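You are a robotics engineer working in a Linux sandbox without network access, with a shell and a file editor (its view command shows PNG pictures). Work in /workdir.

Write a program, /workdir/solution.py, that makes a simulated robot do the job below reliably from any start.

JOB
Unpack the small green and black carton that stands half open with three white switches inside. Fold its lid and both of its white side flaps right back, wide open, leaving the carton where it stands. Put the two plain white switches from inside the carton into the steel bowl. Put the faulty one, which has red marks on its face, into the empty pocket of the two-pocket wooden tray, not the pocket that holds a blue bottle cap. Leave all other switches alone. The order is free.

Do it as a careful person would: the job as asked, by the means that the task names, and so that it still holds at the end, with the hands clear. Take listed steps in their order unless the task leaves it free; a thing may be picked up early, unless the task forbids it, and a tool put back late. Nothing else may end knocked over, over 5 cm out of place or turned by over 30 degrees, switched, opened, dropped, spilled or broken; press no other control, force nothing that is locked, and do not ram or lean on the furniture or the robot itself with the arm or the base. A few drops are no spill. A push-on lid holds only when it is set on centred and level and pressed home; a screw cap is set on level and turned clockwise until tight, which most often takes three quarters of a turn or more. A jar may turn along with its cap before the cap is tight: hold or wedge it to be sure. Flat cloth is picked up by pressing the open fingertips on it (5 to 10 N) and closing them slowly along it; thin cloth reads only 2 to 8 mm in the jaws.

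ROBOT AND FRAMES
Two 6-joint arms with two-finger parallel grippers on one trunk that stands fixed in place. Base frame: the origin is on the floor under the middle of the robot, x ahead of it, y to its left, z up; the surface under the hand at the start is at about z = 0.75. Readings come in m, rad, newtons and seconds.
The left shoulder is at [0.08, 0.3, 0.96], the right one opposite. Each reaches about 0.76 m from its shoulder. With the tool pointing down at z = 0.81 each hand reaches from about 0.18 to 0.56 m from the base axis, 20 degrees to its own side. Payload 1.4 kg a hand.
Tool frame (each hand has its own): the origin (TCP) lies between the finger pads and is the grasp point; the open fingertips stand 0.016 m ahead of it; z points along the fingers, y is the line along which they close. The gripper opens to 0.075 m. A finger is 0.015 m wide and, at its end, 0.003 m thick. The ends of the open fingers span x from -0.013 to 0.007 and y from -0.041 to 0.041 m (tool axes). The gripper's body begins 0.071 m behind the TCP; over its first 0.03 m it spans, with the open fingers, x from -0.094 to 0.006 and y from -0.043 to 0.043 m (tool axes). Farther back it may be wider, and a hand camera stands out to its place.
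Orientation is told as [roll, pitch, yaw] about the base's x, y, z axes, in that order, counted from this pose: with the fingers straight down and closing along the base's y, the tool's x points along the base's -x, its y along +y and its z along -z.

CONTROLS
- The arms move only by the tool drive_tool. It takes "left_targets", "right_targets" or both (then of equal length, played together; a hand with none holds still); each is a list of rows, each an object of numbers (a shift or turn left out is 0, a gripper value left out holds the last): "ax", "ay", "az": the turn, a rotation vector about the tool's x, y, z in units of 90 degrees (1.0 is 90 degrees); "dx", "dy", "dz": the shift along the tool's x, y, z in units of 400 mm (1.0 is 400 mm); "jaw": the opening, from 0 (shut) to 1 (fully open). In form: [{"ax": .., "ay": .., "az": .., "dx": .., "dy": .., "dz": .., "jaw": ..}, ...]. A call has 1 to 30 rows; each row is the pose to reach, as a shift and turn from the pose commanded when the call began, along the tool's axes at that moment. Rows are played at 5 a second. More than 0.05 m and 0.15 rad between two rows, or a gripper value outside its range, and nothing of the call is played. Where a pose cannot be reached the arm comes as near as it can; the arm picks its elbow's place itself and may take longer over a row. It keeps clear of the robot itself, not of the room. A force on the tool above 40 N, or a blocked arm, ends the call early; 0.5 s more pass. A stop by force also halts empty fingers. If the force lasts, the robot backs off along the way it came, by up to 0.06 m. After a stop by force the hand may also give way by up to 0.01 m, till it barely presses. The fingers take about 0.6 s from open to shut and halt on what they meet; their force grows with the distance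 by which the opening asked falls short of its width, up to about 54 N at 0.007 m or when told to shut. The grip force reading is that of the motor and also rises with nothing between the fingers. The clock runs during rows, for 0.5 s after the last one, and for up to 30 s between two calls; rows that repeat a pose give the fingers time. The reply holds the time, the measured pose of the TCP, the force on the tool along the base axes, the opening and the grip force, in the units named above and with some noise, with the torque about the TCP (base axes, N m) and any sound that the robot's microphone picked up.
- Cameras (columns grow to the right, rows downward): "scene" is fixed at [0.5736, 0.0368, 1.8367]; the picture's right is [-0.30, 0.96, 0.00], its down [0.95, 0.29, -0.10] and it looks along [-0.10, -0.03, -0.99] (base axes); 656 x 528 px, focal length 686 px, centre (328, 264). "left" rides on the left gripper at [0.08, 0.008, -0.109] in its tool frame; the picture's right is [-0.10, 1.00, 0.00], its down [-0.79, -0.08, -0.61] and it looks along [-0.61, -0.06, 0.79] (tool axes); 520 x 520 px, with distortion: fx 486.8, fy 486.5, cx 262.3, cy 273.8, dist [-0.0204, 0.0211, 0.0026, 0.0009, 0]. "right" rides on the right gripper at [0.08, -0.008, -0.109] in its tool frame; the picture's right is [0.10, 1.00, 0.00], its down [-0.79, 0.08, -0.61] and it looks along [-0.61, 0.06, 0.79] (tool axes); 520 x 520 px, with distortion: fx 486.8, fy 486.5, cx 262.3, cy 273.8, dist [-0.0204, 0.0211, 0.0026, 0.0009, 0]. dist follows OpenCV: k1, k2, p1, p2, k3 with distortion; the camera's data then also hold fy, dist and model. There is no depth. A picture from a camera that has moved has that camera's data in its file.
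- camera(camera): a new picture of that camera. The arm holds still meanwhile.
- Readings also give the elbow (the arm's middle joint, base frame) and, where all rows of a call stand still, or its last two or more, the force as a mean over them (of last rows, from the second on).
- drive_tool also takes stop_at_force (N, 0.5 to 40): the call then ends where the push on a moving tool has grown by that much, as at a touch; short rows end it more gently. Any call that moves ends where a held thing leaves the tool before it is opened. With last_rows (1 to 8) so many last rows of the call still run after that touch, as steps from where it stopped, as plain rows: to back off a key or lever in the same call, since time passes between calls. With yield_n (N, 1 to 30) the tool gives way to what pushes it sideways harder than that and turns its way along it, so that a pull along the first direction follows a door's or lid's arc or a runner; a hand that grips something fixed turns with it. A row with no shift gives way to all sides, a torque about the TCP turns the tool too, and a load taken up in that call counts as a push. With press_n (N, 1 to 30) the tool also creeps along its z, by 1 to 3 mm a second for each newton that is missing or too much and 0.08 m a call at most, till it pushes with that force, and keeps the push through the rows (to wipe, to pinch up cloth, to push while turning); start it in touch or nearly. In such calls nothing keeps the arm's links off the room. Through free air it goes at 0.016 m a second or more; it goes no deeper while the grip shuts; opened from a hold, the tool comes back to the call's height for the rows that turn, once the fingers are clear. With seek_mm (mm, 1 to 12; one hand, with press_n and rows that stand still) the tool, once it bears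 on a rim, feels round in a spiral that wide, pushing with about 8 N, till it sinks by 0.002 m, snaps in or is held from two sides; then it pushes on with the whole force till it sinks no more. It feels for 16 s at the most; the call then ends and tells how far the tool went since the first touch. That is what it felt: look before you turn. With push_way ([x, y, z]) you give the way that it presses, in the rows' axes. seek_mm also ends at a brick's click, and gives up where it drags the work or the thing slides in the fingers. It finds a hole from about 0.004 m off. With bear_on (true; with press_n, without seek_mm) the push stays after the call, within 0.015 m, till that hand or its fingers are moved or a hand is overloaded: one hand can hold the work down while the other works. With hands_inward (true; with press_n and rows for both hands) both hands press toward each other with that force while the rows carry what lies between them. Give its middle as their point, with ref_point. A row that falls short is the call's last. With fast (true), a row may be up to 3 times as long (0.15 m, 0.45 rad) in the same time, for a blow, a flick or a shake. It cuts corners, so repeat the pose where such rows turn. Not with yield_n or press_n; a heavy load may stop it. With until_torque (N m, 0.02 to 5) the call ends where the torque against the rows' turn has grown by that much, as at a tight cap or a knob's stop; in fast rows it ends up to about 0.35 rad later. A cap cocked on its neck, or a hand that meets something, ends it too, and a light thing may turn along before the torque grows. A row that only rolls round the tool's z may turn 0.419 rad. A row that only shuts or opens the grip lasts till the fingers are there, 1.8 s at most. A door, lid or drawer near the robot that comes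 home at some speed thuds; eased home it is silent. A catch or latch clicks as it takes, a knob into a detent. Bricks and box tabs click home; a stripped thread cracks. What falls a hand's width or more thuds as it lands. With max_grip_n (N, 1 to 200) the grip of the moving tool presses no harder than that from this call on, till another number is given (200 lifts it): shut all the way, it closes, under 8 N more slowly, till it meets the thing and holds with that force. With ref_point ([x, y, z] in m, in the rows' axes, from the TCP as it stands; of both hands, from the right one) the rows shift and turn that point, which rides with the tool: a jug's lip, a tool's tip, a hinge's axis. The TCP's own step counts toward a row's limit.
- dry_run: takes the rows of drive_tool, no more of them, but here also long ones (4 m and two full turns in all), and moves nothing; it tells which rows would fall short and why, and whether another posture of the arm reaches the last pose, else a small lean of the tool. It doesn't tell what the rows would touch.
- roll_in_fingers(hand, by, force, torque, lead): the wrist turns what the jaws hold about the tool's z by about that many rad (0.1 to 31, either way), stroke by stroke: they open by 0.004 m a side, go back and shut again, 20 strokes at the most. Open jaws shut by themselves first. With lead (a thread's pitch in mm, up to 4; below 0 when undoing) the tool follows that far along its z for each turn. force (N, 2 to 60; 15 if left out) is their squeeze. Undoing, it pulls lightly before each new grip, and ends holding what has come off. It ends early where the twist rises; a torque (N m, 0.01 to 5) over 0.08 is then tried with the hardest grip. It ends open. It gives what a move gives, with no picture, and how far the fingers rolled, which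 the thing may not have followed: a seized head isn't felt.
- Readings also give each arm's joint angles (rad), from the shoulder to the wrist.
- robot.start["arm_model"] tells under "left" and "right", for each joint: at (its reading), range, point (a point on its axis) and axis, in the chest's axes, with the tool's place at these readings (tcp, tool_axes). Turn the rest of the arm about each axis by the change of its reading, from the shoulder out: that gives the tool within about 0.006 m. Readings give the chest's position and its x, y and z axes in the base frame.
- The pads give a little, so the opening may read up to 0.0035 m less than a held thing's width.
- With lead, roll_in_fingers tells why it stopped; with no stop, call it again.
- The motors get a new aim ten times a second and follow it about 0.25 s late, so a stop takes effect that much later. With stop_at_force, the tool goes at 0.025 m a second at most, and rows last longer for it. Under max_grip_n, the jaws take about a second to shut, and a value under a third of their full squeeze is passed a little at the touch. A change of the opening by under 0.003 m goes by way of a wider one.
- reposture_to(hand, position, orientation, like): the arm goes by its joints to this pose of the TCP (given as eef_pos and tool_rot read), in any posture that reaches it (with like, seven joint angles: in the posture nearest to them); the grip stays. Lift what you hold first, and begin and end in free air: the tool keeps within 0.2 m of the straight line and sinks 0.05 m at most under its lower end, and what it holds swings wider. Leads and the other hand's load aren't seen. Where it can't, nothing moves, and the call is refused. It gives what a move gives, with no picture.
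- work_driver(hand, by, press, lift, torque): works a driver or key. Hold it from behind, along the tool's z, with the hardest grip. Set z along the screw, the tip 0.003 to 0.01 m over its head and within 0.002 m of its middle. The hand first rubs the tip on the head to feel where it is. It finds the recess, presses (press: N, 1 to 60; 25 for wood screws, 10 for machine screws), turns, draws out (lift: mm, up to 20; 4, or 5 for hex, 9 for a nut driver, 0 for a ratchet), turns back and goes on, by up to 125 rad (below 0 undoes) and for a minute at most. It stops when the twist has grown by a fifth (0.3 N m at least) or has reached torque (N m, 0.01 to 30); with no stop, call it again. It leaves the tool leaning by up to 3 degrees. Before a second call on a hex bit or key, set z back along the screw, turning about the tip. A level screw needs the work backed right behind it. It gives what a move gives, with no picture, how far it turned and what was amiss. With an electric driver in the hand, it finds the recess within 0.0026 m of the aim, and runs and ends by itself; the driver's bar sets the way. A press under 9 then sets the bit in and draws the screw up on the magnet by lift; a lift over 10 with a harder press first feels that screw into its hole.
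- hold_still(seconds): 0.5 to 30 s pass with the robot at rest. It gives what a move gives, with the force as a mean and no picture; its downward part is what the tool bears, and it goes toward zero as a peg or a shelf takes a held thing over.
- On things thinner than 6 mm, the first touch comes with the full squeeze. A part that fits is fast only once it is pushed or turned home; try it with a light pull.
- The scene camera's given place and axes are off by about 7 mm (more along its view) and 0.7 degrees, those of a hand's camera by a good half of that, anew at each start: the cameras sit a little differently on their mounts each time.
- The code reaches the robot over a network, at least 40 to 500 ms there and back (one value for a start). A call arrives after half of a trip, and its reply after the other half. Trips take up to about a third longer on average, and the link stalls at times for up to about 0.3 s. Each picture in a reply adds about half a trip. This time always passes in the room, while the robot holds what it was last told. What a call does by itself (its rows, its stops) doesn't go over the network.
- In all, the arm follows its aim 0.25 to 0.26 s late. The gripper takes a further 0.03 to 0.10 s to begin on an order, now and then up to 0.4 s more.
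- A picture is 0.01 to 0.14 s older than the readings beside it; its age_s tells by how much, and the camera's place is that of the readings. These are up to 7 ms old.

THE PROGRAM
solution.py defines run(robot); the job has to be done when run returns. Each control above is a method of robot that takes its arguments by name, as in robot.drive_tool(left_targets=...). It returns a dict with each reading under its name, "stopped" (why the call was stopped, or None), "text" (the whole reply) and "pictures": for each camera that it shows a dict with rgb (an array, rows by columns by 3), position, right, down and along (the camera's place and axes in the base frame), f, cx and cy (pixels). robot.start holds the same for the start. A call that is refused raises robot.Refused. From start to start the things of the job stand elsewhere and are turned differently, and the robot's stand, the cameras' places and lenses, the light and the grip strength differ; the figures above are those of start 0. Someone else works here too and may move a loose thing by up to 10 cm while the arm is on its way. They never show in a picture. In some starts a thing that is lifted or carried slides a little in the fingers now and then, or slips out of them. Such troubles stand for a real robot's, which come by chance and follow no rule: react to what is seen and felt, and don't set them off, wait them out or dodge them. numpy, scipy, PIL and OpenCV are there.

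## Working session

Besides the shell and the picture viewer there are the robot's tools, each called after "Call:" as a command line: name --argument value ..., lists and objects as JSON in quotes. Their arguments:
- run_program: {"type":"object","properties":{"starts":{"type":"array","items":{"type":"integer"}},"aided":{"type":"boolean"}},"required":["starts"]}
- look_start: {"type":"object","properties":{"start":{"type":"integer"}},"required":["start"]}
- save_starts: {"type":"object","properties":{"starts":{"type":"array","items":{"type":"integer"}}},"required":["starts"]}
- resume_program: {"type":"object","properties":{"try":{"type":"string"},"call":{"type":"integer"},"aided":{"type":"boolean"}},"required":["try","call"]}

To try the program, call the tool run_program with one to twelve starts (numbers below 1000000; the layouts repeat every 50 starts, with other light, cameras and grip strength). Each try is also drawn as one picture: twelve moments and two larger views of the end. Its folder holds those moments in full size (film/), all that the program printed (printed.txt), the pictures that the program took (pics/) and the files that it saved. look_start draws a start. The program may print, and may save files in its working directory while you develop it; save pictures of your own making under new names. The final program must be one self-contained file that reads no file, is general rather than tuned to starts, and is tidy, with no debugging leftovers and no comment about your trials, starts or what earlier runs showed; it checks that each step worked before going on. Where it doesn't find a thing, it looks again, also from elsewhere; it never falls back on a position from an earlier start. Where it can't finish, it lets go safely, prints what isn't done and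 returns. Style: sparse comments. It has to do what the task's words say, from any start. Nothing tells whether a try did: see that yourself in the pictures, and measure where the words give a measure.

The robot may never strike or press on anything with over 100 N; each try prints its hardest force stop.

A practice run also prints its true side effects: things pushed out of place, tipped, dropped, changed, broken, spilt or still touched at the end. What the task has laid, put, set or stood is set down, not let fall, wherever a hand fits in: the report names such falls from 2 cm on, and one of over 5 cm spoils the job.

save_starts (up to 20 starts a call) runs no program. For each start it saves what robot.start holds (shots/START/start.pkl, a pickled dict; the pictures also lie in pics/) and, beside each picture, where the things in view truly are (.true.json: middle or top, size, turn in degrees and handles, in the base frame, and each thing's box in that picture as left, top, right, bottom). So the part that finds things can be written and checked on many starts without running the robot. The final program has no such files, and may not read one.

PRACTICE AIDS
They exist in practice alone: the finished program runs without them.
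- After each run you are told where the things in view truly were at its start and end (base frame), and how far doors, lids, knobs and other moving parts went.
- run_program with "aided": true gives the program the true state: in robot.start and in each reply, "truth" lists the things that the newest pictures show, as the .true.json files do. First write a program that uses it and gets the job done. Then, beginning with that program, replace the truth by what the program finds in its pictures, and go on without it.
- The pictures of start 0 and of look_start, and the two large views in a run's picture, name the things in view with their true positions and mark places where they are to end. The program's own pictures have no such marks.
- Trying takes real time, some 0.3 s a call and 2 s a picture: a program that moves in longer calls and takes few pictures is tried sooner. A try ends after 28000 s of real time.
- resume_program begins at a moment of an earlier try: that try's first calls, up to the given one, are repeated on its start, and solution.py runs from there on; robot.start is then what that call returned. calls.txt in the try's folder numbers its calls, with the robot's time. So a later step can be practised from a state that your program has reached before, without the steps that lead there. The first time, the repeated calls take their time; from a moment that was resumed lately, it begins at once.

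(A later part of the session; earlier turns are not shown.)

View /tmp/v.png

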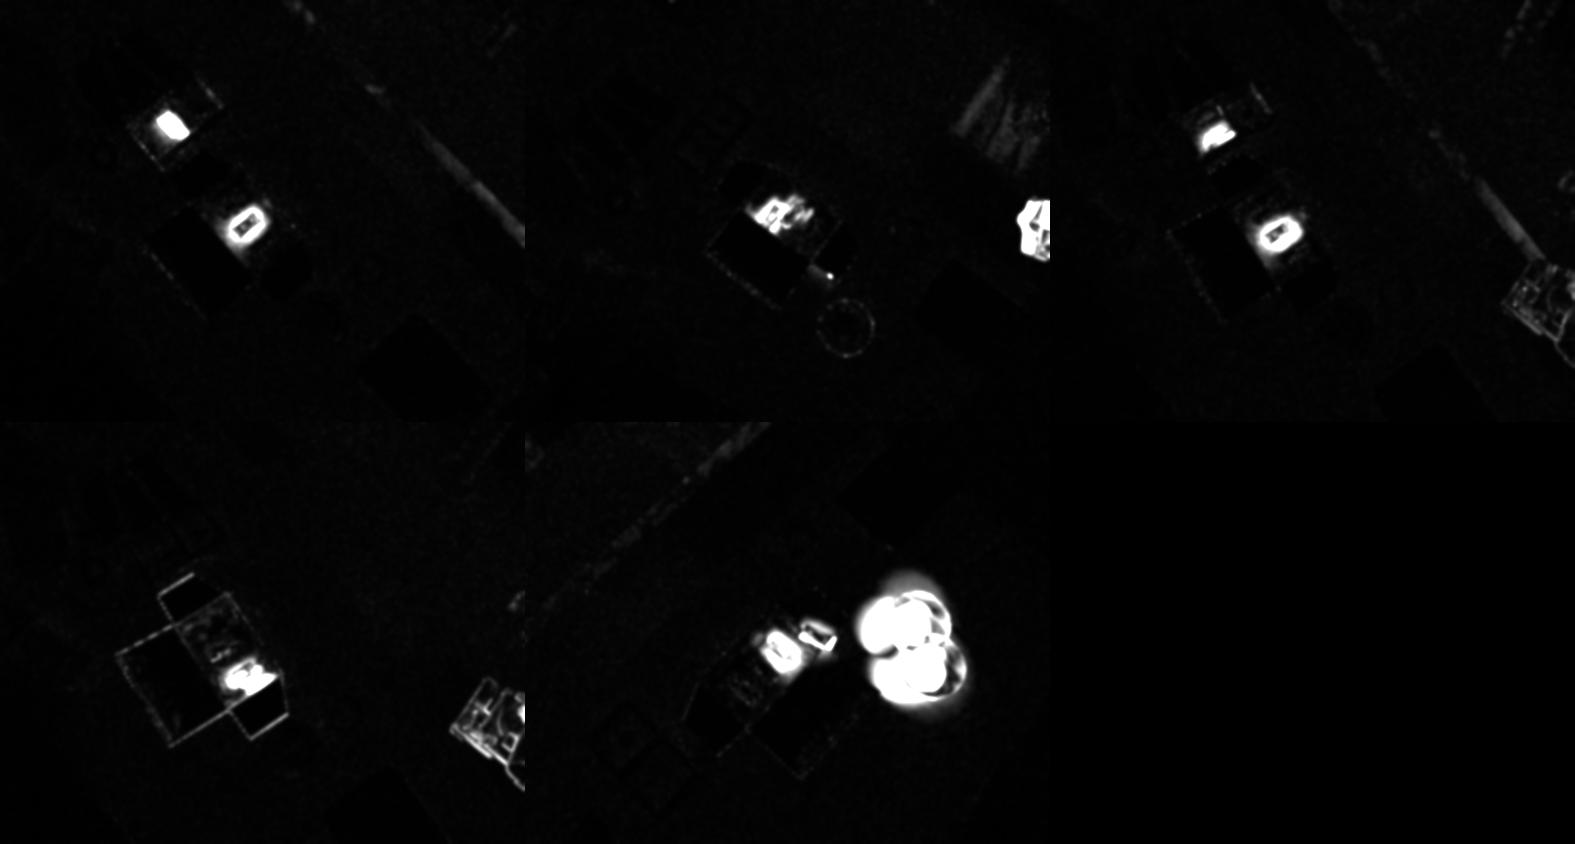

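```bash
cd /workdir && wc -l src/*.py && cat src/a_head.py src/b_models.py
```

```text
   66 src/a_head.py
  162 src/b_models.py
  300 src/c_view.py
  150 src/d_arm.py
  238 src/e_plan.py
  395 src/f_job.py
 1311 total
"""Opens the carton wide, then sorts its switches into the steel bowl and the wooden tray."""
import itertools

import cv2
import numpy as np
from scipy.spatial.transform import Rotation

TABLE = 0.75
UP = np.array([0.0, 0.0, 1.0])
DOWN_POSE = np.diag([-1.0, 1.0, -1.0])
JAW = 0.075
rad = np.radians


class Retry(Exception):
    """A step didn't work out; the robot looks again and decides anew."""


def rot(v):
    v = np.asarray(v, float)
    return Rotation.from_rotvec(v.reshape(-1, 3)).as_matrix().reshape(v.shape + (3,))


def rvec(R):
    return Rotation.from_matrix(R).as_rotvec()


def about(axis, angle):
    return rot(np.multiply.outer(angle, np.eye(3)[axis]))


def facing(heading, tilt, roll=0.0):
    return about(2, heading) @ about(1, -tilt) @ DOWN_POSE @ about(2, roll)


def turned(R, v):
    return (R @ np.asarray(v)[..., None])[..., 0]


def square(M):
    u, _, v = np.linalg.svd(np.array(M, float))
    return u @ v


def grid(*axes):
    return np.array(list(itertools.product(*axes)), float).T


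def span(a, b, n):
    return np.linspace(np.array(a, float), np.array(b, float), n)


def frame(s):
    return np.array([s[0], s[1], TABLE]), about(2, s[2])


def world(s, P):
    t, R = frame(s)
    return np.asarray(P) @ R.T + t


def local(s, P):
    t, R = frame(s)
    return (np.asarray(P) - t) @ R


# ---------------------------------------------------------------- shapes

LID, LEFT_FLAP, RIGHT_FLAP = 3, 4, 5
LEAF_NAME = {LID: "lid", LEFT_FLAP: "left flap", RIGHT_FLAP: "right flap"}
LEAF_OPEN = {LID: rad(170), LEFT_FLAP: rad(175), RIGHT_FLAP: rad(175)}
HALF_OPEN = rad([86, 65, 65])
BOWL_WALL = [(0.0, 0.007), (0.039, 0.007), (0.047, 0.021), (0.0585, 0.046)]
CUP_WALL = [(0.03, 0.0), (0.032, 0.075), (0.0, 0.075)]
POCKET = 0.0435
# Half length, half width, bottom and top of a switch's parts.
PLATE, BODY, ROCKER = (0.029, 0.0135, 0.0055, 0.0085), (0.02, 0.011, -0.0085, 0.0055), (0.0125, 0.0075, 0.0085, 0.0115)


def line(a, b, bright=(0, 0, 0)):
    """An edge, with the direction in which its brighter side lies (zero if unknown)."""
    return [np.array([a, b, bright], float)]


def outline(points, bright=0):
    mid = np.mean(points, axis=0)
    return [np.array([points[i - 1], points[i], bright * (mid - points[i])]) for i in range(len(points))]


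def rect(hx, hy, z, x=0.0):
    return np.array([(x - hx, -hy, z), (x + hx, -hy, z), (x + hx, hy, z), (x - hx, hy, z)])


def ring(r, z, n=32):
    a = np.arange(n) * 2 * np.pi / n
    return np.c_[r * np.cos(a), r * np.sin(a), np.full(n, z)]


def walls(hx, hy, top, x=0.0, low=0.0):
    lo, hi = rect(hx, hy, low, x), rect(hx, hy, top, x)
    return [np.array([lo[i - 1], lo[i], hi[i], hi[i - 1]]) for i in range(4)]


def placed(t, R, edges, faces=()):
    edges = np.array(edges) @ R.T
    edges[:, :2] += t
    return edges, [f @ R.T + t for f in faces]


def leaf_point(leaf, angle, r, along, inward=0.0):
    """A point of the lid or a flap in the carton's frame, r from its hinge."""
    out = -r * np.cos(angle) - inward * np.sin(angle)
    up = r * np.sin(angle) - inward * np.cos(angle)
    out, up, along = np.broadcast_arrays(out, up, along)
    if leaf == LID:
        return np.stack([0.062 + out, along, 0.066 + up], -1)
    return np.stack([along, (0.099 + out) * (1 if leaf == LEFT_FLAP else -1), 0.063 + up], -1)


def leaf_faces(leaf, angle):
    if leaf == LID:
        wide, far = np.array([-1, -1, 1, 1]), np.array([0, 1, 1, 0])
        return [leaf_point(leaf, angle, 0.124 * far, 0.0996 * wide, 0.0004 + 0.0008 * far),
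                leaf_point(leaf, angle, 0.12, 0.0937 * wide, 0.001 + 0.021 * far)]
    return [leaf_point(leaf, angle, np.array([-0.0005, 0.0688, 0.0688, -0.0005]), np.array([-0.06, -0.028, 0.0567, 0.06]))]


def carton_model(s):
    """s holds x, y, yaw and the angles of the leaves; the lid is hinged towards +x."""
    leaves = [f for leaf in LEAF_NAME for f in leaf_faces(leaf, s[leaf])]
    edges = line((-0.0626, -0.1, 0.0638), (-0.0626, 0.1, 0.0638), (1, 0, 0))
    edges += line((-0.0603, -0.098, 0.0638), (-0.0603, 0.098, 0.0638), (-1, 0, 0))
    edges += line((-0.0626, -0.0238, 0.064), (-0.0626, -0.0159, 0.002), (0, 1, 0))
    edges += outline(rect(0.0625, 0.1, 0.0))
    for corner in rect(0.0625, 0.1, 0.0)[[0, 3]]:
        edges += line(corner, corner + 0.063 * UP)
    for face in leaves:
        edges += outline(face)
    return placed(*frame(s), edges, leaves + walls(0.0615, 0.099, 0.064) + [rect(0.0625, 0.1, 0.003)])


def tray_walls(lower=0.0):
    return walls(0.0906, 0.0472, 0.0542 - lower) + walls(0, 0.0472, 0.051 - lower, -0.004)[:1]


def tray_model(s):
    """The empty pocket lies towards +x."""
    edges = outline(rect(0.0945, 0.0512, 0.0542), 1)
    for rim, divider in ((0.0542, 0.051), (0.0056, 0.0056)):
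        edges += outline(rect(0.0866, 0.0432, rim), -1) + outline(rect(0.004, 0.0432, divider, -0.004), 1)[::2]
    return placed(*frame(s), edges, tray_walls())


def bowl_model(s):
    rim, foot = ring(0.0595, 0.0445, 12), ring(0.045, 0.01, 12)
    return placed(*frame(s), outline(ring(0.06, 0.046)), [np.array([foot[i - 1], foot[i], rim[i], rim[i - 1]]) for i in range(12)])


def cup_model(s):
    return placed(*frame(s), outline(ring(0.0315, 0.075, 20)))


def switch_frame(s):
    """s holds x, y, yaw, z, pitch and bank."""
    return np.array([s[0], s[1], s[3]]), about(2, s[2]) @ about(1, s[4]) @ about(0, s[5])


def face_up(s):
    return switch_frame(s)[1][2, 2] > 0.7


def switch_model(s):
    """The outlines of those faces that look upward."""
    p, R = switch_frame(s)
    if R[2, 2] > 0.7:
        return placed(p, R, outline(rect(*PLATE[:2], PLATE[3]), 1) + outline(rect(*ROCKER[:2], ROCKER[3]), 1))
    plate, body = (walls(x, y, high, low=low) for x, y, low, high in (PLATE, BODY))
    if R[2, 2] < -0.7:
        edges = outline(rect(*PLATE[:3]), 1) + outline(rect(*BODY[:3]), 1)
    else:
        side = 3 if R[2, 1] > 0 else 1
        edges = outline(plate[side], 1) + outline(body[side], 1)[:3]
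    return placed(p, R, edges, body + [rect(*PLATE[:2], 0.007)])


def switch_points():
    rims = [rect(*PLATE[:2], 0.007), rect(*BODY[:3]), rect(*ROCKER[:2], ROCKER[3])]
    return np.concatenate([span(rim[i - 1], rim[i], n + 1)[1:] for rim in rims for i, n in enumerate([3, 5, 3, 5])])


def finger_model(width):
    edges = []
    for s in (1, -1):
        back = [(0.0064, s * (width / 2 + t), z) for t, z in ((0.0028, 0.0155), (0.0074, -0.0108), (0.0229, -0.0475))]
        edges += line(back[0], back[1], (0, s, 0)) + line(back[1], back[2], (0, s, 0))
        edges += line((-0.006, s * width / 2, 0.0155), (-0.029, s * width / 2, -0.0195))
    return np.array(edges), []


def finger_section(z):
    """A finger's thickness and the x of its back at z in the tool's frame."""
    return (np.interp(-z, [-0.016, 0.011, 0.048, 0.056], [0.003, 0.0075, 0.023, 0.028]),
            np.interp(-z, [-0.016, 0.02, 0.038, 0.056], [-0.005, -0.029, -0.05, -0.09]))


def finger_balls(width):
    z = np.linspace(0.016, -0.056, 16)
    thick, back = finger_section(z)
    return np.concatenate([np.c_[x + 0 * z, s * (width / 2 + t + 0 * z), z, 0 * z] for s in (1, -1)
                           for x, t in ((0.007, 0), (0.007, thick), (back, thick / 2), (back / 2, thick))])


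def finger_distance(P, width):
    x, y, z = np.moveaxis(P, -1, 0)
    (thick, back), out = finger_section(z), np.abs(y) - width / 2
    return np.maximum.reduce([out - thick, -out, x - 0.007, 0.8 * (back - x), z - 0.016, -0.056 - z])


def body_balls(width):
    """The gripper's body, the wrist and the camera on its rod, as x, y, z, radius in the tool's frame."""
    half = max(width / 2 + 0.02, 0.036)
    balls = [(x, y, z, 0.009) for x in np.linspace(-0.086, -0.002, 6) for y in np.linspace(-half, half, 6)
             for z in (-0.066, -0.082)]
    balls += [(-0.044, 0, z, 0.031) for z in (-0.11, -0.135, -0.16, -0.19)] + [(-0.044, 0, -0.24, 0.045)]
    balls += [(x, 0, -0.122, 0.01) for x in np.linspace(-0.005, 0.07, 7)] + [(0.088, 0, -0.12, 0.024)]
    return np.array(balls)
```

```bash
cd /workdir && cat src/c_view.py src/d_arm.py
```

```text
# ---------------------------------------------------------------- fitting shapes to pictures

def sample(img, uv):
    uv = np.asarray(uv, np.float32)
    flat = uv.reshape(-1, uv.shape[-2], 2)
    return cv2.remap(img, flat[..., 0], flat[..., 1], cv2.INTER_LINEAR).reshape(uv.shape[:-1] + img.shape[2:])


def edge_strength(gx, gy, nx, ny, signed):
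    across = gx * nx + gy * ny
    e = np.maximum(np.where(signed, across, np.abs(across)) - 1.5 * np.abs(gy * nx - gx * ny) - 0.004, 0)
    return (e / (e + 0.04)).astype(np.float32)


def hidden(P, eye, faces):
    out = np.zeros(len(P), bool)
    d = eye - P
    for q in faces:
        n = np.cross(q[2] - q[0], q[3] - q[1])
        n /= np.linalg.norm(n)
        gap = (q[0] - P) @ n
        t = gap / (d @ n + 1e-12)
        inward = np.cross(n, np.roll(q, -1, 0) - q)
        inside = ((P + d * t[:, None]) @ inward.T > (q * inward).sum(1)).all(1)
        out |= (t > 0) & (t < 1) & (np.abs(gap) > 0.0022) & inside
    return out


class View:
    def __init__(self, pic):
        self.rgb = np.ascontiguousarray(pic["rgb"])
        self.pose = np.array(pic["position"], float), square(np.array([pic["right"], pic["down"], pic["along"]]).T)
        self.f = np.array([pic["f"], pic.get("fy", pic["f"])])
        self.c = np.array([pic["cx"], pic["cy"]]) - 0.5
        self.dist = np.array(pic.get("dist", np.zeros(5)), float)
        self.grey = self.rgb.astype(np.float32) @ np.float32([0.3, 0.5, 0.2])
        self.tone = cv2.GaussianBlur(np.log(self.grey + 0.4 * np.median(self.grey) + 8), (0, 0), 0.8)
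        self.gx = cv2.Sobel(self.tone, cv2.CV_32F, 1, 0, scale=0.125)
        self.gy = cv2.Sobel(self.tone, cv2.CV_32F, 0, 1, scale=0.125)
        self.free = np.zeros(self.grey.shape, np.float32)
        self.free[3:-3, 3:-3] = 1
        self.maps = {}

    def project(self, P, pose=None):
        p, R = pose or self.pose
        Q = (np.asarray(P) - p) @ R
        z = np.maximum(Q[..., 2], 1e-3)
        x, y = np.clip(Q[..., 0] / z, -4, 4), np.clip(Q[..., 1] / z, -4, 4)
        k1, k2, p1, p2 = self.dist[:4]
        r = np.minimum(x * x + y * y, 1.0)
        g = 1 + k1 * r + k2 * r * r
        u = x * g + 2 * p1 * x * y + p2 * (r + 2 * x * x)
        v = y * g + p1 * (r + 2 * y * y) + 2 * p2 * x * y
        return np.stack([u, v], -1) * self.f + self.c

    def at_height(self, uv, z):
        p, R = self.pose
        ray = R @ np.r_[(np.asarray(uv) - self.c) / self.f, 1]
        return p + ray * (z - p[2]) / ray[2]

    def pixels_per_metre(self, P):
        return self.f[0] / max((P - self.pose[0]) @ self.pose[1][:, 2], 0.05)

    def beside(self, P, grow):
        """One for the pixels that are more than grow away from the hull of the points, else zero."""
        hull = cv2.convexHull(np.clip(self.project(P), -2000, 2000).astype(np.int32))
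        return cv2.polylines(cv2.fillConvexPoly(np.ones_like(self.free), hull, 0), [hull], True, 0, 2 * grow)

    def mask(self, P, grow):
        self.free *= self.beside(P, grow)

    def colours(self, P):
        return sample(self.rgb.astype(np.float32), self.project(P))

    def blobs(self, test, z, least):
        """Middles of the patches whose colour passes the test, largest first; least is an area in square metres."""
        r, g, b = np.moveaxis(cv2.GaussianBlur(self.rgb.astype(np.float32), (0, 0), 1.0), -1, 0)
        n, _, stats, mids = cv2.connectedComponentsWithStats((test(r, g, b) & (self.free > 0)).astype(np.uint8))
        found = [(stats[i, 4], self.at_height(mids[i], z)) for i in range(1, n)]
        return [P for area, P in sorted(found, key=lambda f: -f[0])
                if area > least * self.pixels_per_metre(P) ** 2 and in_workspace(P)]

    def edge_map(self, k, signed, blur):
        key = (k % (24 if signed else 12), signed, blur)
        if key not in self.maps:
            a = k * np.pi / 12
            e = edge_strength(self.gx, self.gy, np.cos(a), np.sin(a), signed) * self.free
            e = cv2.dilate(e, np.ones((2 * blur - 1,) * 2, np.uint8))
            self.maps[key] = cv2.GaussianBlur(e, (0, 0), 0.8 * blur) - 0.2 * self.free
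        return self.maps[key]


def in_workspace(P):
    return 0.2 < P[0] < 0.95 and abs(P[1]) < 0.6


class Marks:
    """Points along those edges of a model that a camera sees."""

    def __init__(self, view, model, pose=None, spacing=6, margin=0, cover=()):
        edges, faces = model
        pose = pose or view.pose
        ends = np.clip(view.project(edges[:, :2], pose), -200, 850)
        count = np.clip(np.linalg.norm(ends[:, 0] - ends[:, 1], axis=1) / spacing, 1, 60).astype(int)
        which = np.repeat(np.arange(len(edges)), count)
        t = np.concatenate([(np.arange(n) + 0.5) / n for n in count])[:, None]
        e = edges[which]
        P = e[:, 0] + (e[:, 1] - e[:, 0]) * t
        uv = view.project(P, pose)
        d = view.project(P + 0.01 * (e[:, 1] - e[:, 0]), pose) - uv
        n = np.c_[-d[:, 1], d[:, 0]] / (np.linalg.norm(d, axis=1)[:, None] + 1e-9)
        n[((view.project(P + 0.01 * e[:, 2], pose) - uv) * n).sum(1) < 0] *= -1
        keep = ~hidden(P, pose[0], list(faces) + list(cover)) & ((P - pose[0]) @ pose[1][:, 2] > 0.03)
        if margin:
            keep &= ((uv > -margin) & (uv < np.array(view.free.shape[::-1]) + margin)).all(1)
        else:
            keep &= sample(view.free, uv) > 0.99
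        self.which, self.t, self.uv, self.n = which[keep], t[keep], uv[keep], n[keep]
        self.signed, self.share = e[keep, 2].any(1), keep.mean()
        self.hit = np.zeros(keep.sum())

    def points(self, edges):
        e = edges[self.which]
        return e[:, 0] + (e[:, 1] - e[:, 0]) * self.t

    def best_shift(self, view, reach, blur):
        """The shift within reach pixels that lays the marks best on the picture's edges, and its merit."""
        size = 2 * reach + 1
        total = np.zeros((size, size), np.float32)
        h, w = view.free.shape
        bins = np.round(np.arctan2(self.n[:, 1], self.n[:, 0]) * 12 / np.pi).astype(int)
        for (u, v), k, signed in zip((np.round(self.uv).astype(int) - reach).tolist(), bins.tolist(), self.signed.tolist()):
            u0, v0, u1, v1 = max(u, 0), max(v, 0), min(u + size, w), min(v + size, h)
            if u1 > u0 and v1 > v0:
                total[v0 - v:v1 - v, u0 - u:u1 - u] += view.edge_map(k, signed, blur)[v0:v1, u0:u1]
        v, u = np.unravel_index(total.argmax(), total.shape)
        return total[v, u] / (len(bins) + 4), np.array([u - reach, v - reach])


class Fit:
    """Fits the parameters x of build(x) -> (model, camera pose) to a picture's edges, from wide to narrow search."""

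    def __init__(self, view, build, x, sigma, widths, prior=None, spacing=6, cover=()):
        self.x, sigma = np.array(x, float), np.array(sigma, float)
        prior = self.x.copy() if prior is None else prior
        loose = np.flatnonzero(sigma > 0)
        self.score, self.spread = 0.0, sigma.copy()
        for width in widths:
            self.marks = marks = Marks(view, *build(self.x), spacing, cover=cover)
            if len(marks.uv) < 6:
                return
            steps = np.arange(-width, width + 0.01, 0.5)
            uv = marks.uv[:, None] + steps[:, None] * marks.n[:, None]
            e = edge_strength(sample(view.gx, uv), sample(view.gy, uv), marks.n[:, :1], marks.n[:, 1:], marks.signed[:, None])
            e *= sample(view.free, uv) * (e >= np.roll(e, 1, 1)) * (e >= np.roll(e, -1, 1))
            e[:, [0, -1]] = 0
            best = (e * np.exp(-0.7 * (steps / width) ** 2)).argmax(1)
            weight, gap = e[np.arange(len(e)), best], steps[best]
            J = np.zeros((len(gap), len(loose)))
            for k, i in enumerate(loose):
                model, pose = build(self.x + 1e-4 * np.eye(len(sigma))[i])
                J[:, k] = ((view.project(marks.points(model[0]), pose) - marks.uv) * marks.n).sum(1) * 1e4
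            step = np.zeros(len(loose))
            for _ in range(5):
                w = 0.3 * weight / (1 + ((gap - J @ step) / (0.3 * width)) ** 2) / max(1, width / 3) ** 2
                self.information = (J.T * w) @ J
                H = self.information + np.diag(sigma[loose] ** -2)
                step = np.linalg.solve(H, (J.T * w) @ gap + (prior - self.x)[loose] / sigma[loose] ** 2)
            self.x[loose] += step
        marks.hit = (np.abs(gap - J @ step) < min(1.6, 0.5 * width)) * np.minimum(weight / 0.3, 1)
        self.score = marks.hit.mean()
        self.spread[loose] = np.sqrt(np.diag(np.linalg.inv(H)))


def search(view, model, seeds, reach, sigma, keep=3, cover=(), blur=2):
    """Fits of a model (x, y, ...) from its most promising seeds, each free to shift by reach metres; best first."""
    def shifted(s, metres, blur):
        shape = model(s)
        mid = shape[0][:, 0].mean(0)
        marks = Marks(view, shape, spacing=7, margin=30, cover=cover)
        merit, duv = marks.best_shift(view, int(min(metres * view.pixels_per_metre(mid), 120)) + 1, blur)
        s = np.array(s, float)
        s[:2] += (view.at_height(view.project(mid) + duv, mid[2]) - mid)[:2]
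        return merit, s

    rough = sorted((shifted(s, reach, blur) for s in seeds), key=lambda r: -r[0])[:keep]
    fits = [Fit(view, lambda x: (model(x), view.pose), shifted(s, 0.01, blur)[1], sigma, [5, 4, 3, 2.5, 2], spacing=4, cover=cover)
            for _, s in rough]
    return sorted(fits, key=lambda f: -f.score)


def around(P, reach, step):
    offsets = np.arange(-round(reach / step), round(reach / step) + 1) * step
    return [(P[0] + dx, P[1] + dy) for dx in offsets for dy in offsets]


def is_green(r, g, b):
    return (g > 1.12 * r) & (g > 1.35 * b) & (g > 50)


def is_blue(r, g, b):
    return (b > 1.35 * r) & (b > 1.2 * g) & (b > 45)


def leaf_marks(view, s, leaf):
    edges = [e for f in leaf_faces(leaf, s[leaf]) for e in outline(f)[1:]]
    return Marks(view, (placed(*frame(s), edges)[0], carton_model(s)[1]), spacing=5)


def scan_leaf(view, s, leaf):
    """The angle at which the most of the leaf's outline lies on edges of the picture."""
    def merit(angle):
        marks = leaf_marks(view, np.r_[s[:leaf], angle, s[leaf + 1:]], leaf)
        return marks.best_shift(view, 1, 2)[0] * np.sqrt(len(marks.uv)) - 0.3 * abs(angle - s[leaf])
    return max(np.linspace(rad(15), LEAF_OPEN[leaf], 64), key=merit)


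def find_carton(view, known):
    last = known.get("carton")
    if last is None:
        seeds = [(*xy, a, *HALF_OPEN) for P in view.blobs(is_green, TABLE + 0.16, 8e-4)[:2]
                 for xy in around(P, 0.07, 0.07) for a in rad(np.arange(0, 360, 8))]
    else:
        seeds = [(*xy, last[2] + a, *last[3:]) for xy in around(last, 0.08, 0.08) for a in rad(np.arange(-35, 36, 7))]
    return search(view, carton_model, seeds, 0.05, SIGMA["carton"], blur=3)


def find_tray(view, known):
    """The tray is the two-pocket frame around a blue cap."""
    seeds = [(P[0] + POCKET * np.cos(a), P[1] + POCKET * np.sin(a), a)
             for P in view.blobs(is_blue, TABLE + 0.02, 2e-4)[:4] for a in rad(np.arange(0, 360, 6))]
    return search(view, tray_model, seeds, 0.03, SIGMA["tray"])


def find_round(view, model):
    seeds = [(*xy, 0) for xy in around((0.58, 0.0), 0.55, 0.11) if in_workspace(xy)]
    return [fit for fit in search(view, model, seeds, 0.06, SIGMA["bowl"], keep=8) if fit.marks.share > 0.5]


def ring_colour(view, s, radius, height):
    return np.median(view.colours(world(s, ring(radius, height))), axis=0)


def find_bowl(view, known):
    def is_steel(s):
        inner, outer = ring_colour(view, s, 0.048, 0.046), ring_colour(view, s, 0.075, 0.046)
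        return inner.min() > 0.6 * inner.max() and inner.sum() > 1.1 * outer.sum()
    return [fit for fit in find_round(view, bowl_model) if is_steel(fit.x)]


def find_cups(view, bowl):
    return [fit for fit in find_round(view, cup_model) if fit.score > 0.7 and np.linalg.norm(fit.x[:2] - bowl[:2]) > 0.06]


def find_ground(view, things):
    """The ground's height under points: whatever is brighter than the table, and not known, is some low thing on it."""
    cell, corner = 0.005, np.array([0.1, -0.7])
    uv = view.project(np.c_[corner + cell * grid(range(180), range(280)).T, np.full(180 * 280, TABLE)].reshape(180, 280, 3))
    unknown = view.free.copy()
    for name, s in things.items():
        P = MODEL[name](s)[0][:, 0]
        unknown *= view.beside(np.r_[P, P * [1, 1, 0] + TABLE * UP], 4)
    wood = np.median(sample(view.tone, view.project(world(things["carton"], ring(0.19, 0.0, 60)))))
    bright = (sample(unknown * (view.tone > wood + 0.45), uv) > 0.5).astype(np.uint8)
    bright = cv2.dilate(cv2.erode(bright, np.ones((5, 5), np.uint8)), np.ones((9, 9), np.uint8))

    def ground(P):
        i = np.clip(((P[..., :2] - corner) / cell + 0.5).astype(int), 0, np.array(bright.shape) - 1)
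        return TABLE + 0.022 * bright[i[..., 0], i[..., 1]]
    return ground


def distinct(fits, apart):
    kept = []
    for fit in fits:
        if all(np.linalg.norm(fit.x[:2] - other.x[:2]) > apart for other in kept):
            kept.append(fit)
    return kept


def redness(view, s, cover):
    """How much redder than the plate's middle the places of the crosses look."""
    def red(points):
        p, R = switch_frame(s)
        P = p + np.c_[points, np.full(len(points), PLATE[3])] @ R.T
        seen = ~hidden(P, view.pose[0], cover) & (sample(view.free, view.project(P)) > 0.99)
        c = view.colours(P)[seen] + 1
        return np.log(c[:, 0] / c[:, 1]) if seen.mean() > 0.8 else None
    patch = grid(np.linspace(-0.003, 0.003, 5), np.linspace(-0.003, 0.003, 5)).T
    plain = red(grid(np.linspace(-0.005, 0.005, 5), np.linspace(-0.005, 0.005, 5)).T)
    corners = [red(patch + corner) for corner in grid([-0.0226, 0.0226], [-0.0075, 0.0075]).T]
    corners = [c.mean() for c in corners if c is not None]
    return np.mean(corners) - np.median(plain) if corners and plain is not None else 0.0


MODEL = {"carton": carton_model, "tray": tray_model, "bowl": bowl_model}
FINDER = {"carton": find_carton, "tray": find_tray, "bowl": find_bowl}
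SIGMA = {"carton": [0.02, 0.02, 0.1, 0, 0, 0], "tray": [0.02, 0.02, 0.1], "bowl": [0.02, 0.02, 0], "switch": [0.01, 0.01, 0.2, 0, 0, 0]}


# ---------------------------------------------------------------- arms

FRICTION = rad([0.1, 0.55, 0.35, 0.3, 0.25, 0.2])
# Joint offsets, the shift between the scene camera's world and the robot's, and the shift of the hand camera.
ERROR_SIGMA = np.r_[rad([1.3, 1.3, 1.3, 1.5, 1.5, 3.0]), 0.015, 0.015, 0.002, 0.0015, 0.0015, 0.0015]


class Chain:
    """Closed-form kinematics over the angles yaw, upper arm, elbow, wrist, side and roll."""

    def __init__(self, model, chest):
        pt, axes = np.array(model["point"]) + chest, np.array(model["axis"])
        R, tcp = square(np.array(model["tool_axes"]).T), np.array(model["tcp"]) + chest
        wrist = pt[6] + axes[6] * ((pt[5] - pt[6]) @ axes[6])
        self.base = pt[0, :2]
        self.shoulder = np.array([np.linalg.norm(pt[1, :2] - self.base), pt[1, 2]])
        self.links = np.linalg.norm([pt[3] - pt[1], pt[4] - pt[3], wrist - pt[4]], axis=1)
        self.wrist = R.T @ (wrist - tcp)
        q = self.angles(tcp, R)
        side = np.array([-np.sin(q[0]), np.cos(q[0]), 0])
        used = [0, 1, 3, 4, 5, 6]
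        sign = np.sign((axes[used] * [UP, -side, side, side, np.cross(R[:, 2], side), R[:, 2]]).sum(1))
        room = np.array(model["range"])[used] - np.array(model["at"])[used, None]
        self.limits = np.sort(q[:, None] + sign[:, None] * room, axis=1)
        self.limits[2, 0] = rad(8)

    def angles(self, p, R):
        l1, l2, l3 = self.links
        w = p + R @ self.wrist
        d, a = w[..., :2] - self.base, R[..., 2]
        yaw = np.arctan2(d[..., 1], d[..., 0])
        c, s = np.cos(yaw), np.sin(yaw)
        side = np.arcsin(np.clip(a[..., 1] * c - a[..., 0] * s, -1, 1))
        pitch = np.arctan2(-a[..., 2], a[..., 0] * c + a[..., 1] * s)
        r = np.linalg.norm(d, axis=-1) - self.shoulder[0] - l3 * np.cos(pitch)
        z = w[..., 2] - self.shoulder[1] + l3 * np.sin(pitch)
        elbow = np.arccos(np.clip((r * r + z * z - l1 * l1 - l2 * l2) / (2 * l1 * l2), -1, 1))
        upper = np.arctan2(z, r) + np.arctan2(l2 * np.sin(elbow), l1 + l2 * np.cos(elbow))
        x0 = -np.stack([np.sin(pitch) * c, np.sin(pitch) * s, np.cos(pitch)], -1)
        roll = np.arctan2((np.cross(x0, R[..., 0]) * a).sum(-1), (x0 * R[..., 0]).sum(-1))
        return np.stack([yaw, upper, elbow, pitch + upper - elbow, side, roll], -1)

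    def joints(self, q):
        """Shoulder, elbow and the two points of the wrist."""
        slopes = np.cumsum(q[..., 1:4] * [1, -1, -1], -1)
        steps = np.stack([np.cos(slopes), np.sin(slopes)], -1) * self.links[:, None]
        r, z = np.moveaxis(self.shoulder + np.cumsum(np.insert(steps, 0, 0, axis=-2), -2), -1, 0)
        return np.stack([self.base[0] + r * np.cos(q[..., :1]), self.base[1] + r * np.sin(q[..., :1]), z], -1)

    def pose(self, q):
        yaw, upper, elbow, wrist, side, roll = np.moveaxis(q, -1, 0)
        R = about(2, yaw) @ about(1, wrist - upper + elbow - np.pi / 2) @ about(0, side) @ DOWN_POSE @ about(2, roll)
        return self.joints(q)[..., 3, :] - R @ self.wrist, R


class Arm:
    """Angles q are as the motors read them; poses are true ones, as far as the arm's errors are known."""

    def __init__(self, robot, name):
        self.robot, self.name, self.side = robot, name, 1 if name == "left" else -1
        self.chain = Chain(robot.start["arm_model"][name], np.array(robot.start["chest position"]))
        self.error, self.doubt = np.zeros(12), np.diag(ERROR_SIGMA ** 2)
        self.read(robot.start)
        self.goal, self.lead, self.sent, self.opening = self.q, np.zeros(6), self.reading, JAW

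    def read(self, reply):
        roll, pitch, yaw = reply[self.name + "_tool_rot"]
        R = about(2, yaw) @ about(1, pitch) @ about(0, roll) @ DOWN_POSE
        self.reading = np.array(reply[self.name + "_eef_pos"]), R
        self.q, self.width = self.chain.angles(*self.reading), reply[self.name + "_grip_width"]

    def pose(self, q=None, error=None):
        error = self.error if error is None else error
        p, R = self.chain.pose((self.q if q is None else q) + error[:6])
        return p + error[6:9], R

    def camera(self, mount, error):
        p, R = self.pose(error=error)
        return p + R @ (mount[0] + error[9:]), R @ mount[1]

    def angles(self, p, R):
        return self.chain.angles(p - self.error[6:9], R) - self.error[:6]

    def room(self, q):
        """How far the angles are from the joints' limits and from the stretched arm."""
        return np.minimum(q - self.chain.limits[:, 0], self.chain.limits[:, 1] - q).min(-1)

    def raised(self, q, height, slant=0.0):
        """The hand higher up, drawn back by slant, and tilted so much more that it stays within reach."""
        p, R = self.pose(q)
        height = np.asarray(height, float)[..., None]
        across = np.stack([np.sin(q[..., 0]), -np.cos(q[..., 0]), 0 * q[..., 0]], -1)
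        return self.angles(p + height * (UP - slant * R[..., 2] * [1, 1, 0]), rot(1.3 * height * across) @ R)

    def send(self, qs, **options):
        p, R = self.chain.pose(qs)
        for i in range(0, len(qs), 30):
            p0, R0 = self.sent
            steps = np.c_[(p[i:i + 30] - p0) @ R0 / 0.4, rvec(R0.T @ R[i:i + 30]) / (np.pi / 2)].tolist()
            rows = [dict(zip(("dx", "dy", "dz", "ax", "ay", "az"), step), jaw=float(self.opening / JAW)) for step in steps]
            reply = self.robot.drive_tool(**{self.name + "_targets": rows}, **options)
            self.read(reply)
            self.sent = p[i + len(rows) - 1], R[i + len(rows) - 1]
            if reply["stopped"]:
                self.goal, self.lead, self.sent = self.q, np.zeros(6), self.reading
                raise Retry(f"the {self.name} arm was stopped: {reply['stopped']}")

    def between(self, vias, pace):
        """Angles from via to via, in steps of at most pace metres."""
        path = [vias[0]]
        for a, b in zip(vias, vias[1:]):
            p, R = self.chain.pose(span(a, b, 9))
            turn = np.linalg.norm(rvec(np.swapaxes(R[:-1], 1, 2) @ R[1:]), axis=1).max()
            longest = max(np.linalg.norm(np.diff(p, axis=0), axis=1).max() / pace, turn / min(6 * pace, 0.11))
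            path += list(span(a, b, int(8 * longest) + 2)[1:])

    def follow(self, vias, pace=0.03):
        """Each joint is led by its friction in the way that it turns."""
        path = self.between([self.goal, *vias], pace)
        path = np.r_[path[:-1], path[-1] + np.outer([0.4, 0.1, 0, 0], path[-2] - path[-1])]
        aims = []
        for q, step in zip(path[1:], np.diff(path, axis=0)):
            self.lead = np.clip(self.lead + 4 * step, -FRICTION, FRICTION)
            aims.append(q + self.lead)
        self.goal = path[-1]
        self.send(np.array(aims))

    def miss(self):
        return self.pose(self.goal)[0] - self.pose()[0]

    def settle(self):
        """Works off what friction left of the way, by those joints first that needn't turn back."""
        miss = self.miss()
        if not 0.002 < np.linalg.norm(miss) < 0.007:
            return
        J = (self.pose(self.q + 1e-4 * np.eye(6))[0] - self.pose()[0]).T * 1e4
        weight = np.ones(6)
        for _ in range(2):
            step = weight * (J.T @ np.linalg.solve((J * weight) @ J.T + 0.002 * np.eye(3), miss))
            weight = np.where(step * self.lead < 0, 0.15, 1.0)
        back = (step * self.lead < 0) & (np.abs(step) * np.linalg.norm(J, axis=0) > 0.001)
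        self.lead = np.where(back, np.sign(step) * FRICTION, self.lead + step)
        self.send(np.array([self.goal + self.lead] * 2))

    def jaws(self, opening):
        self.opening = opening
        self.send(np.array([self.goal + self.lead] * 3))
```

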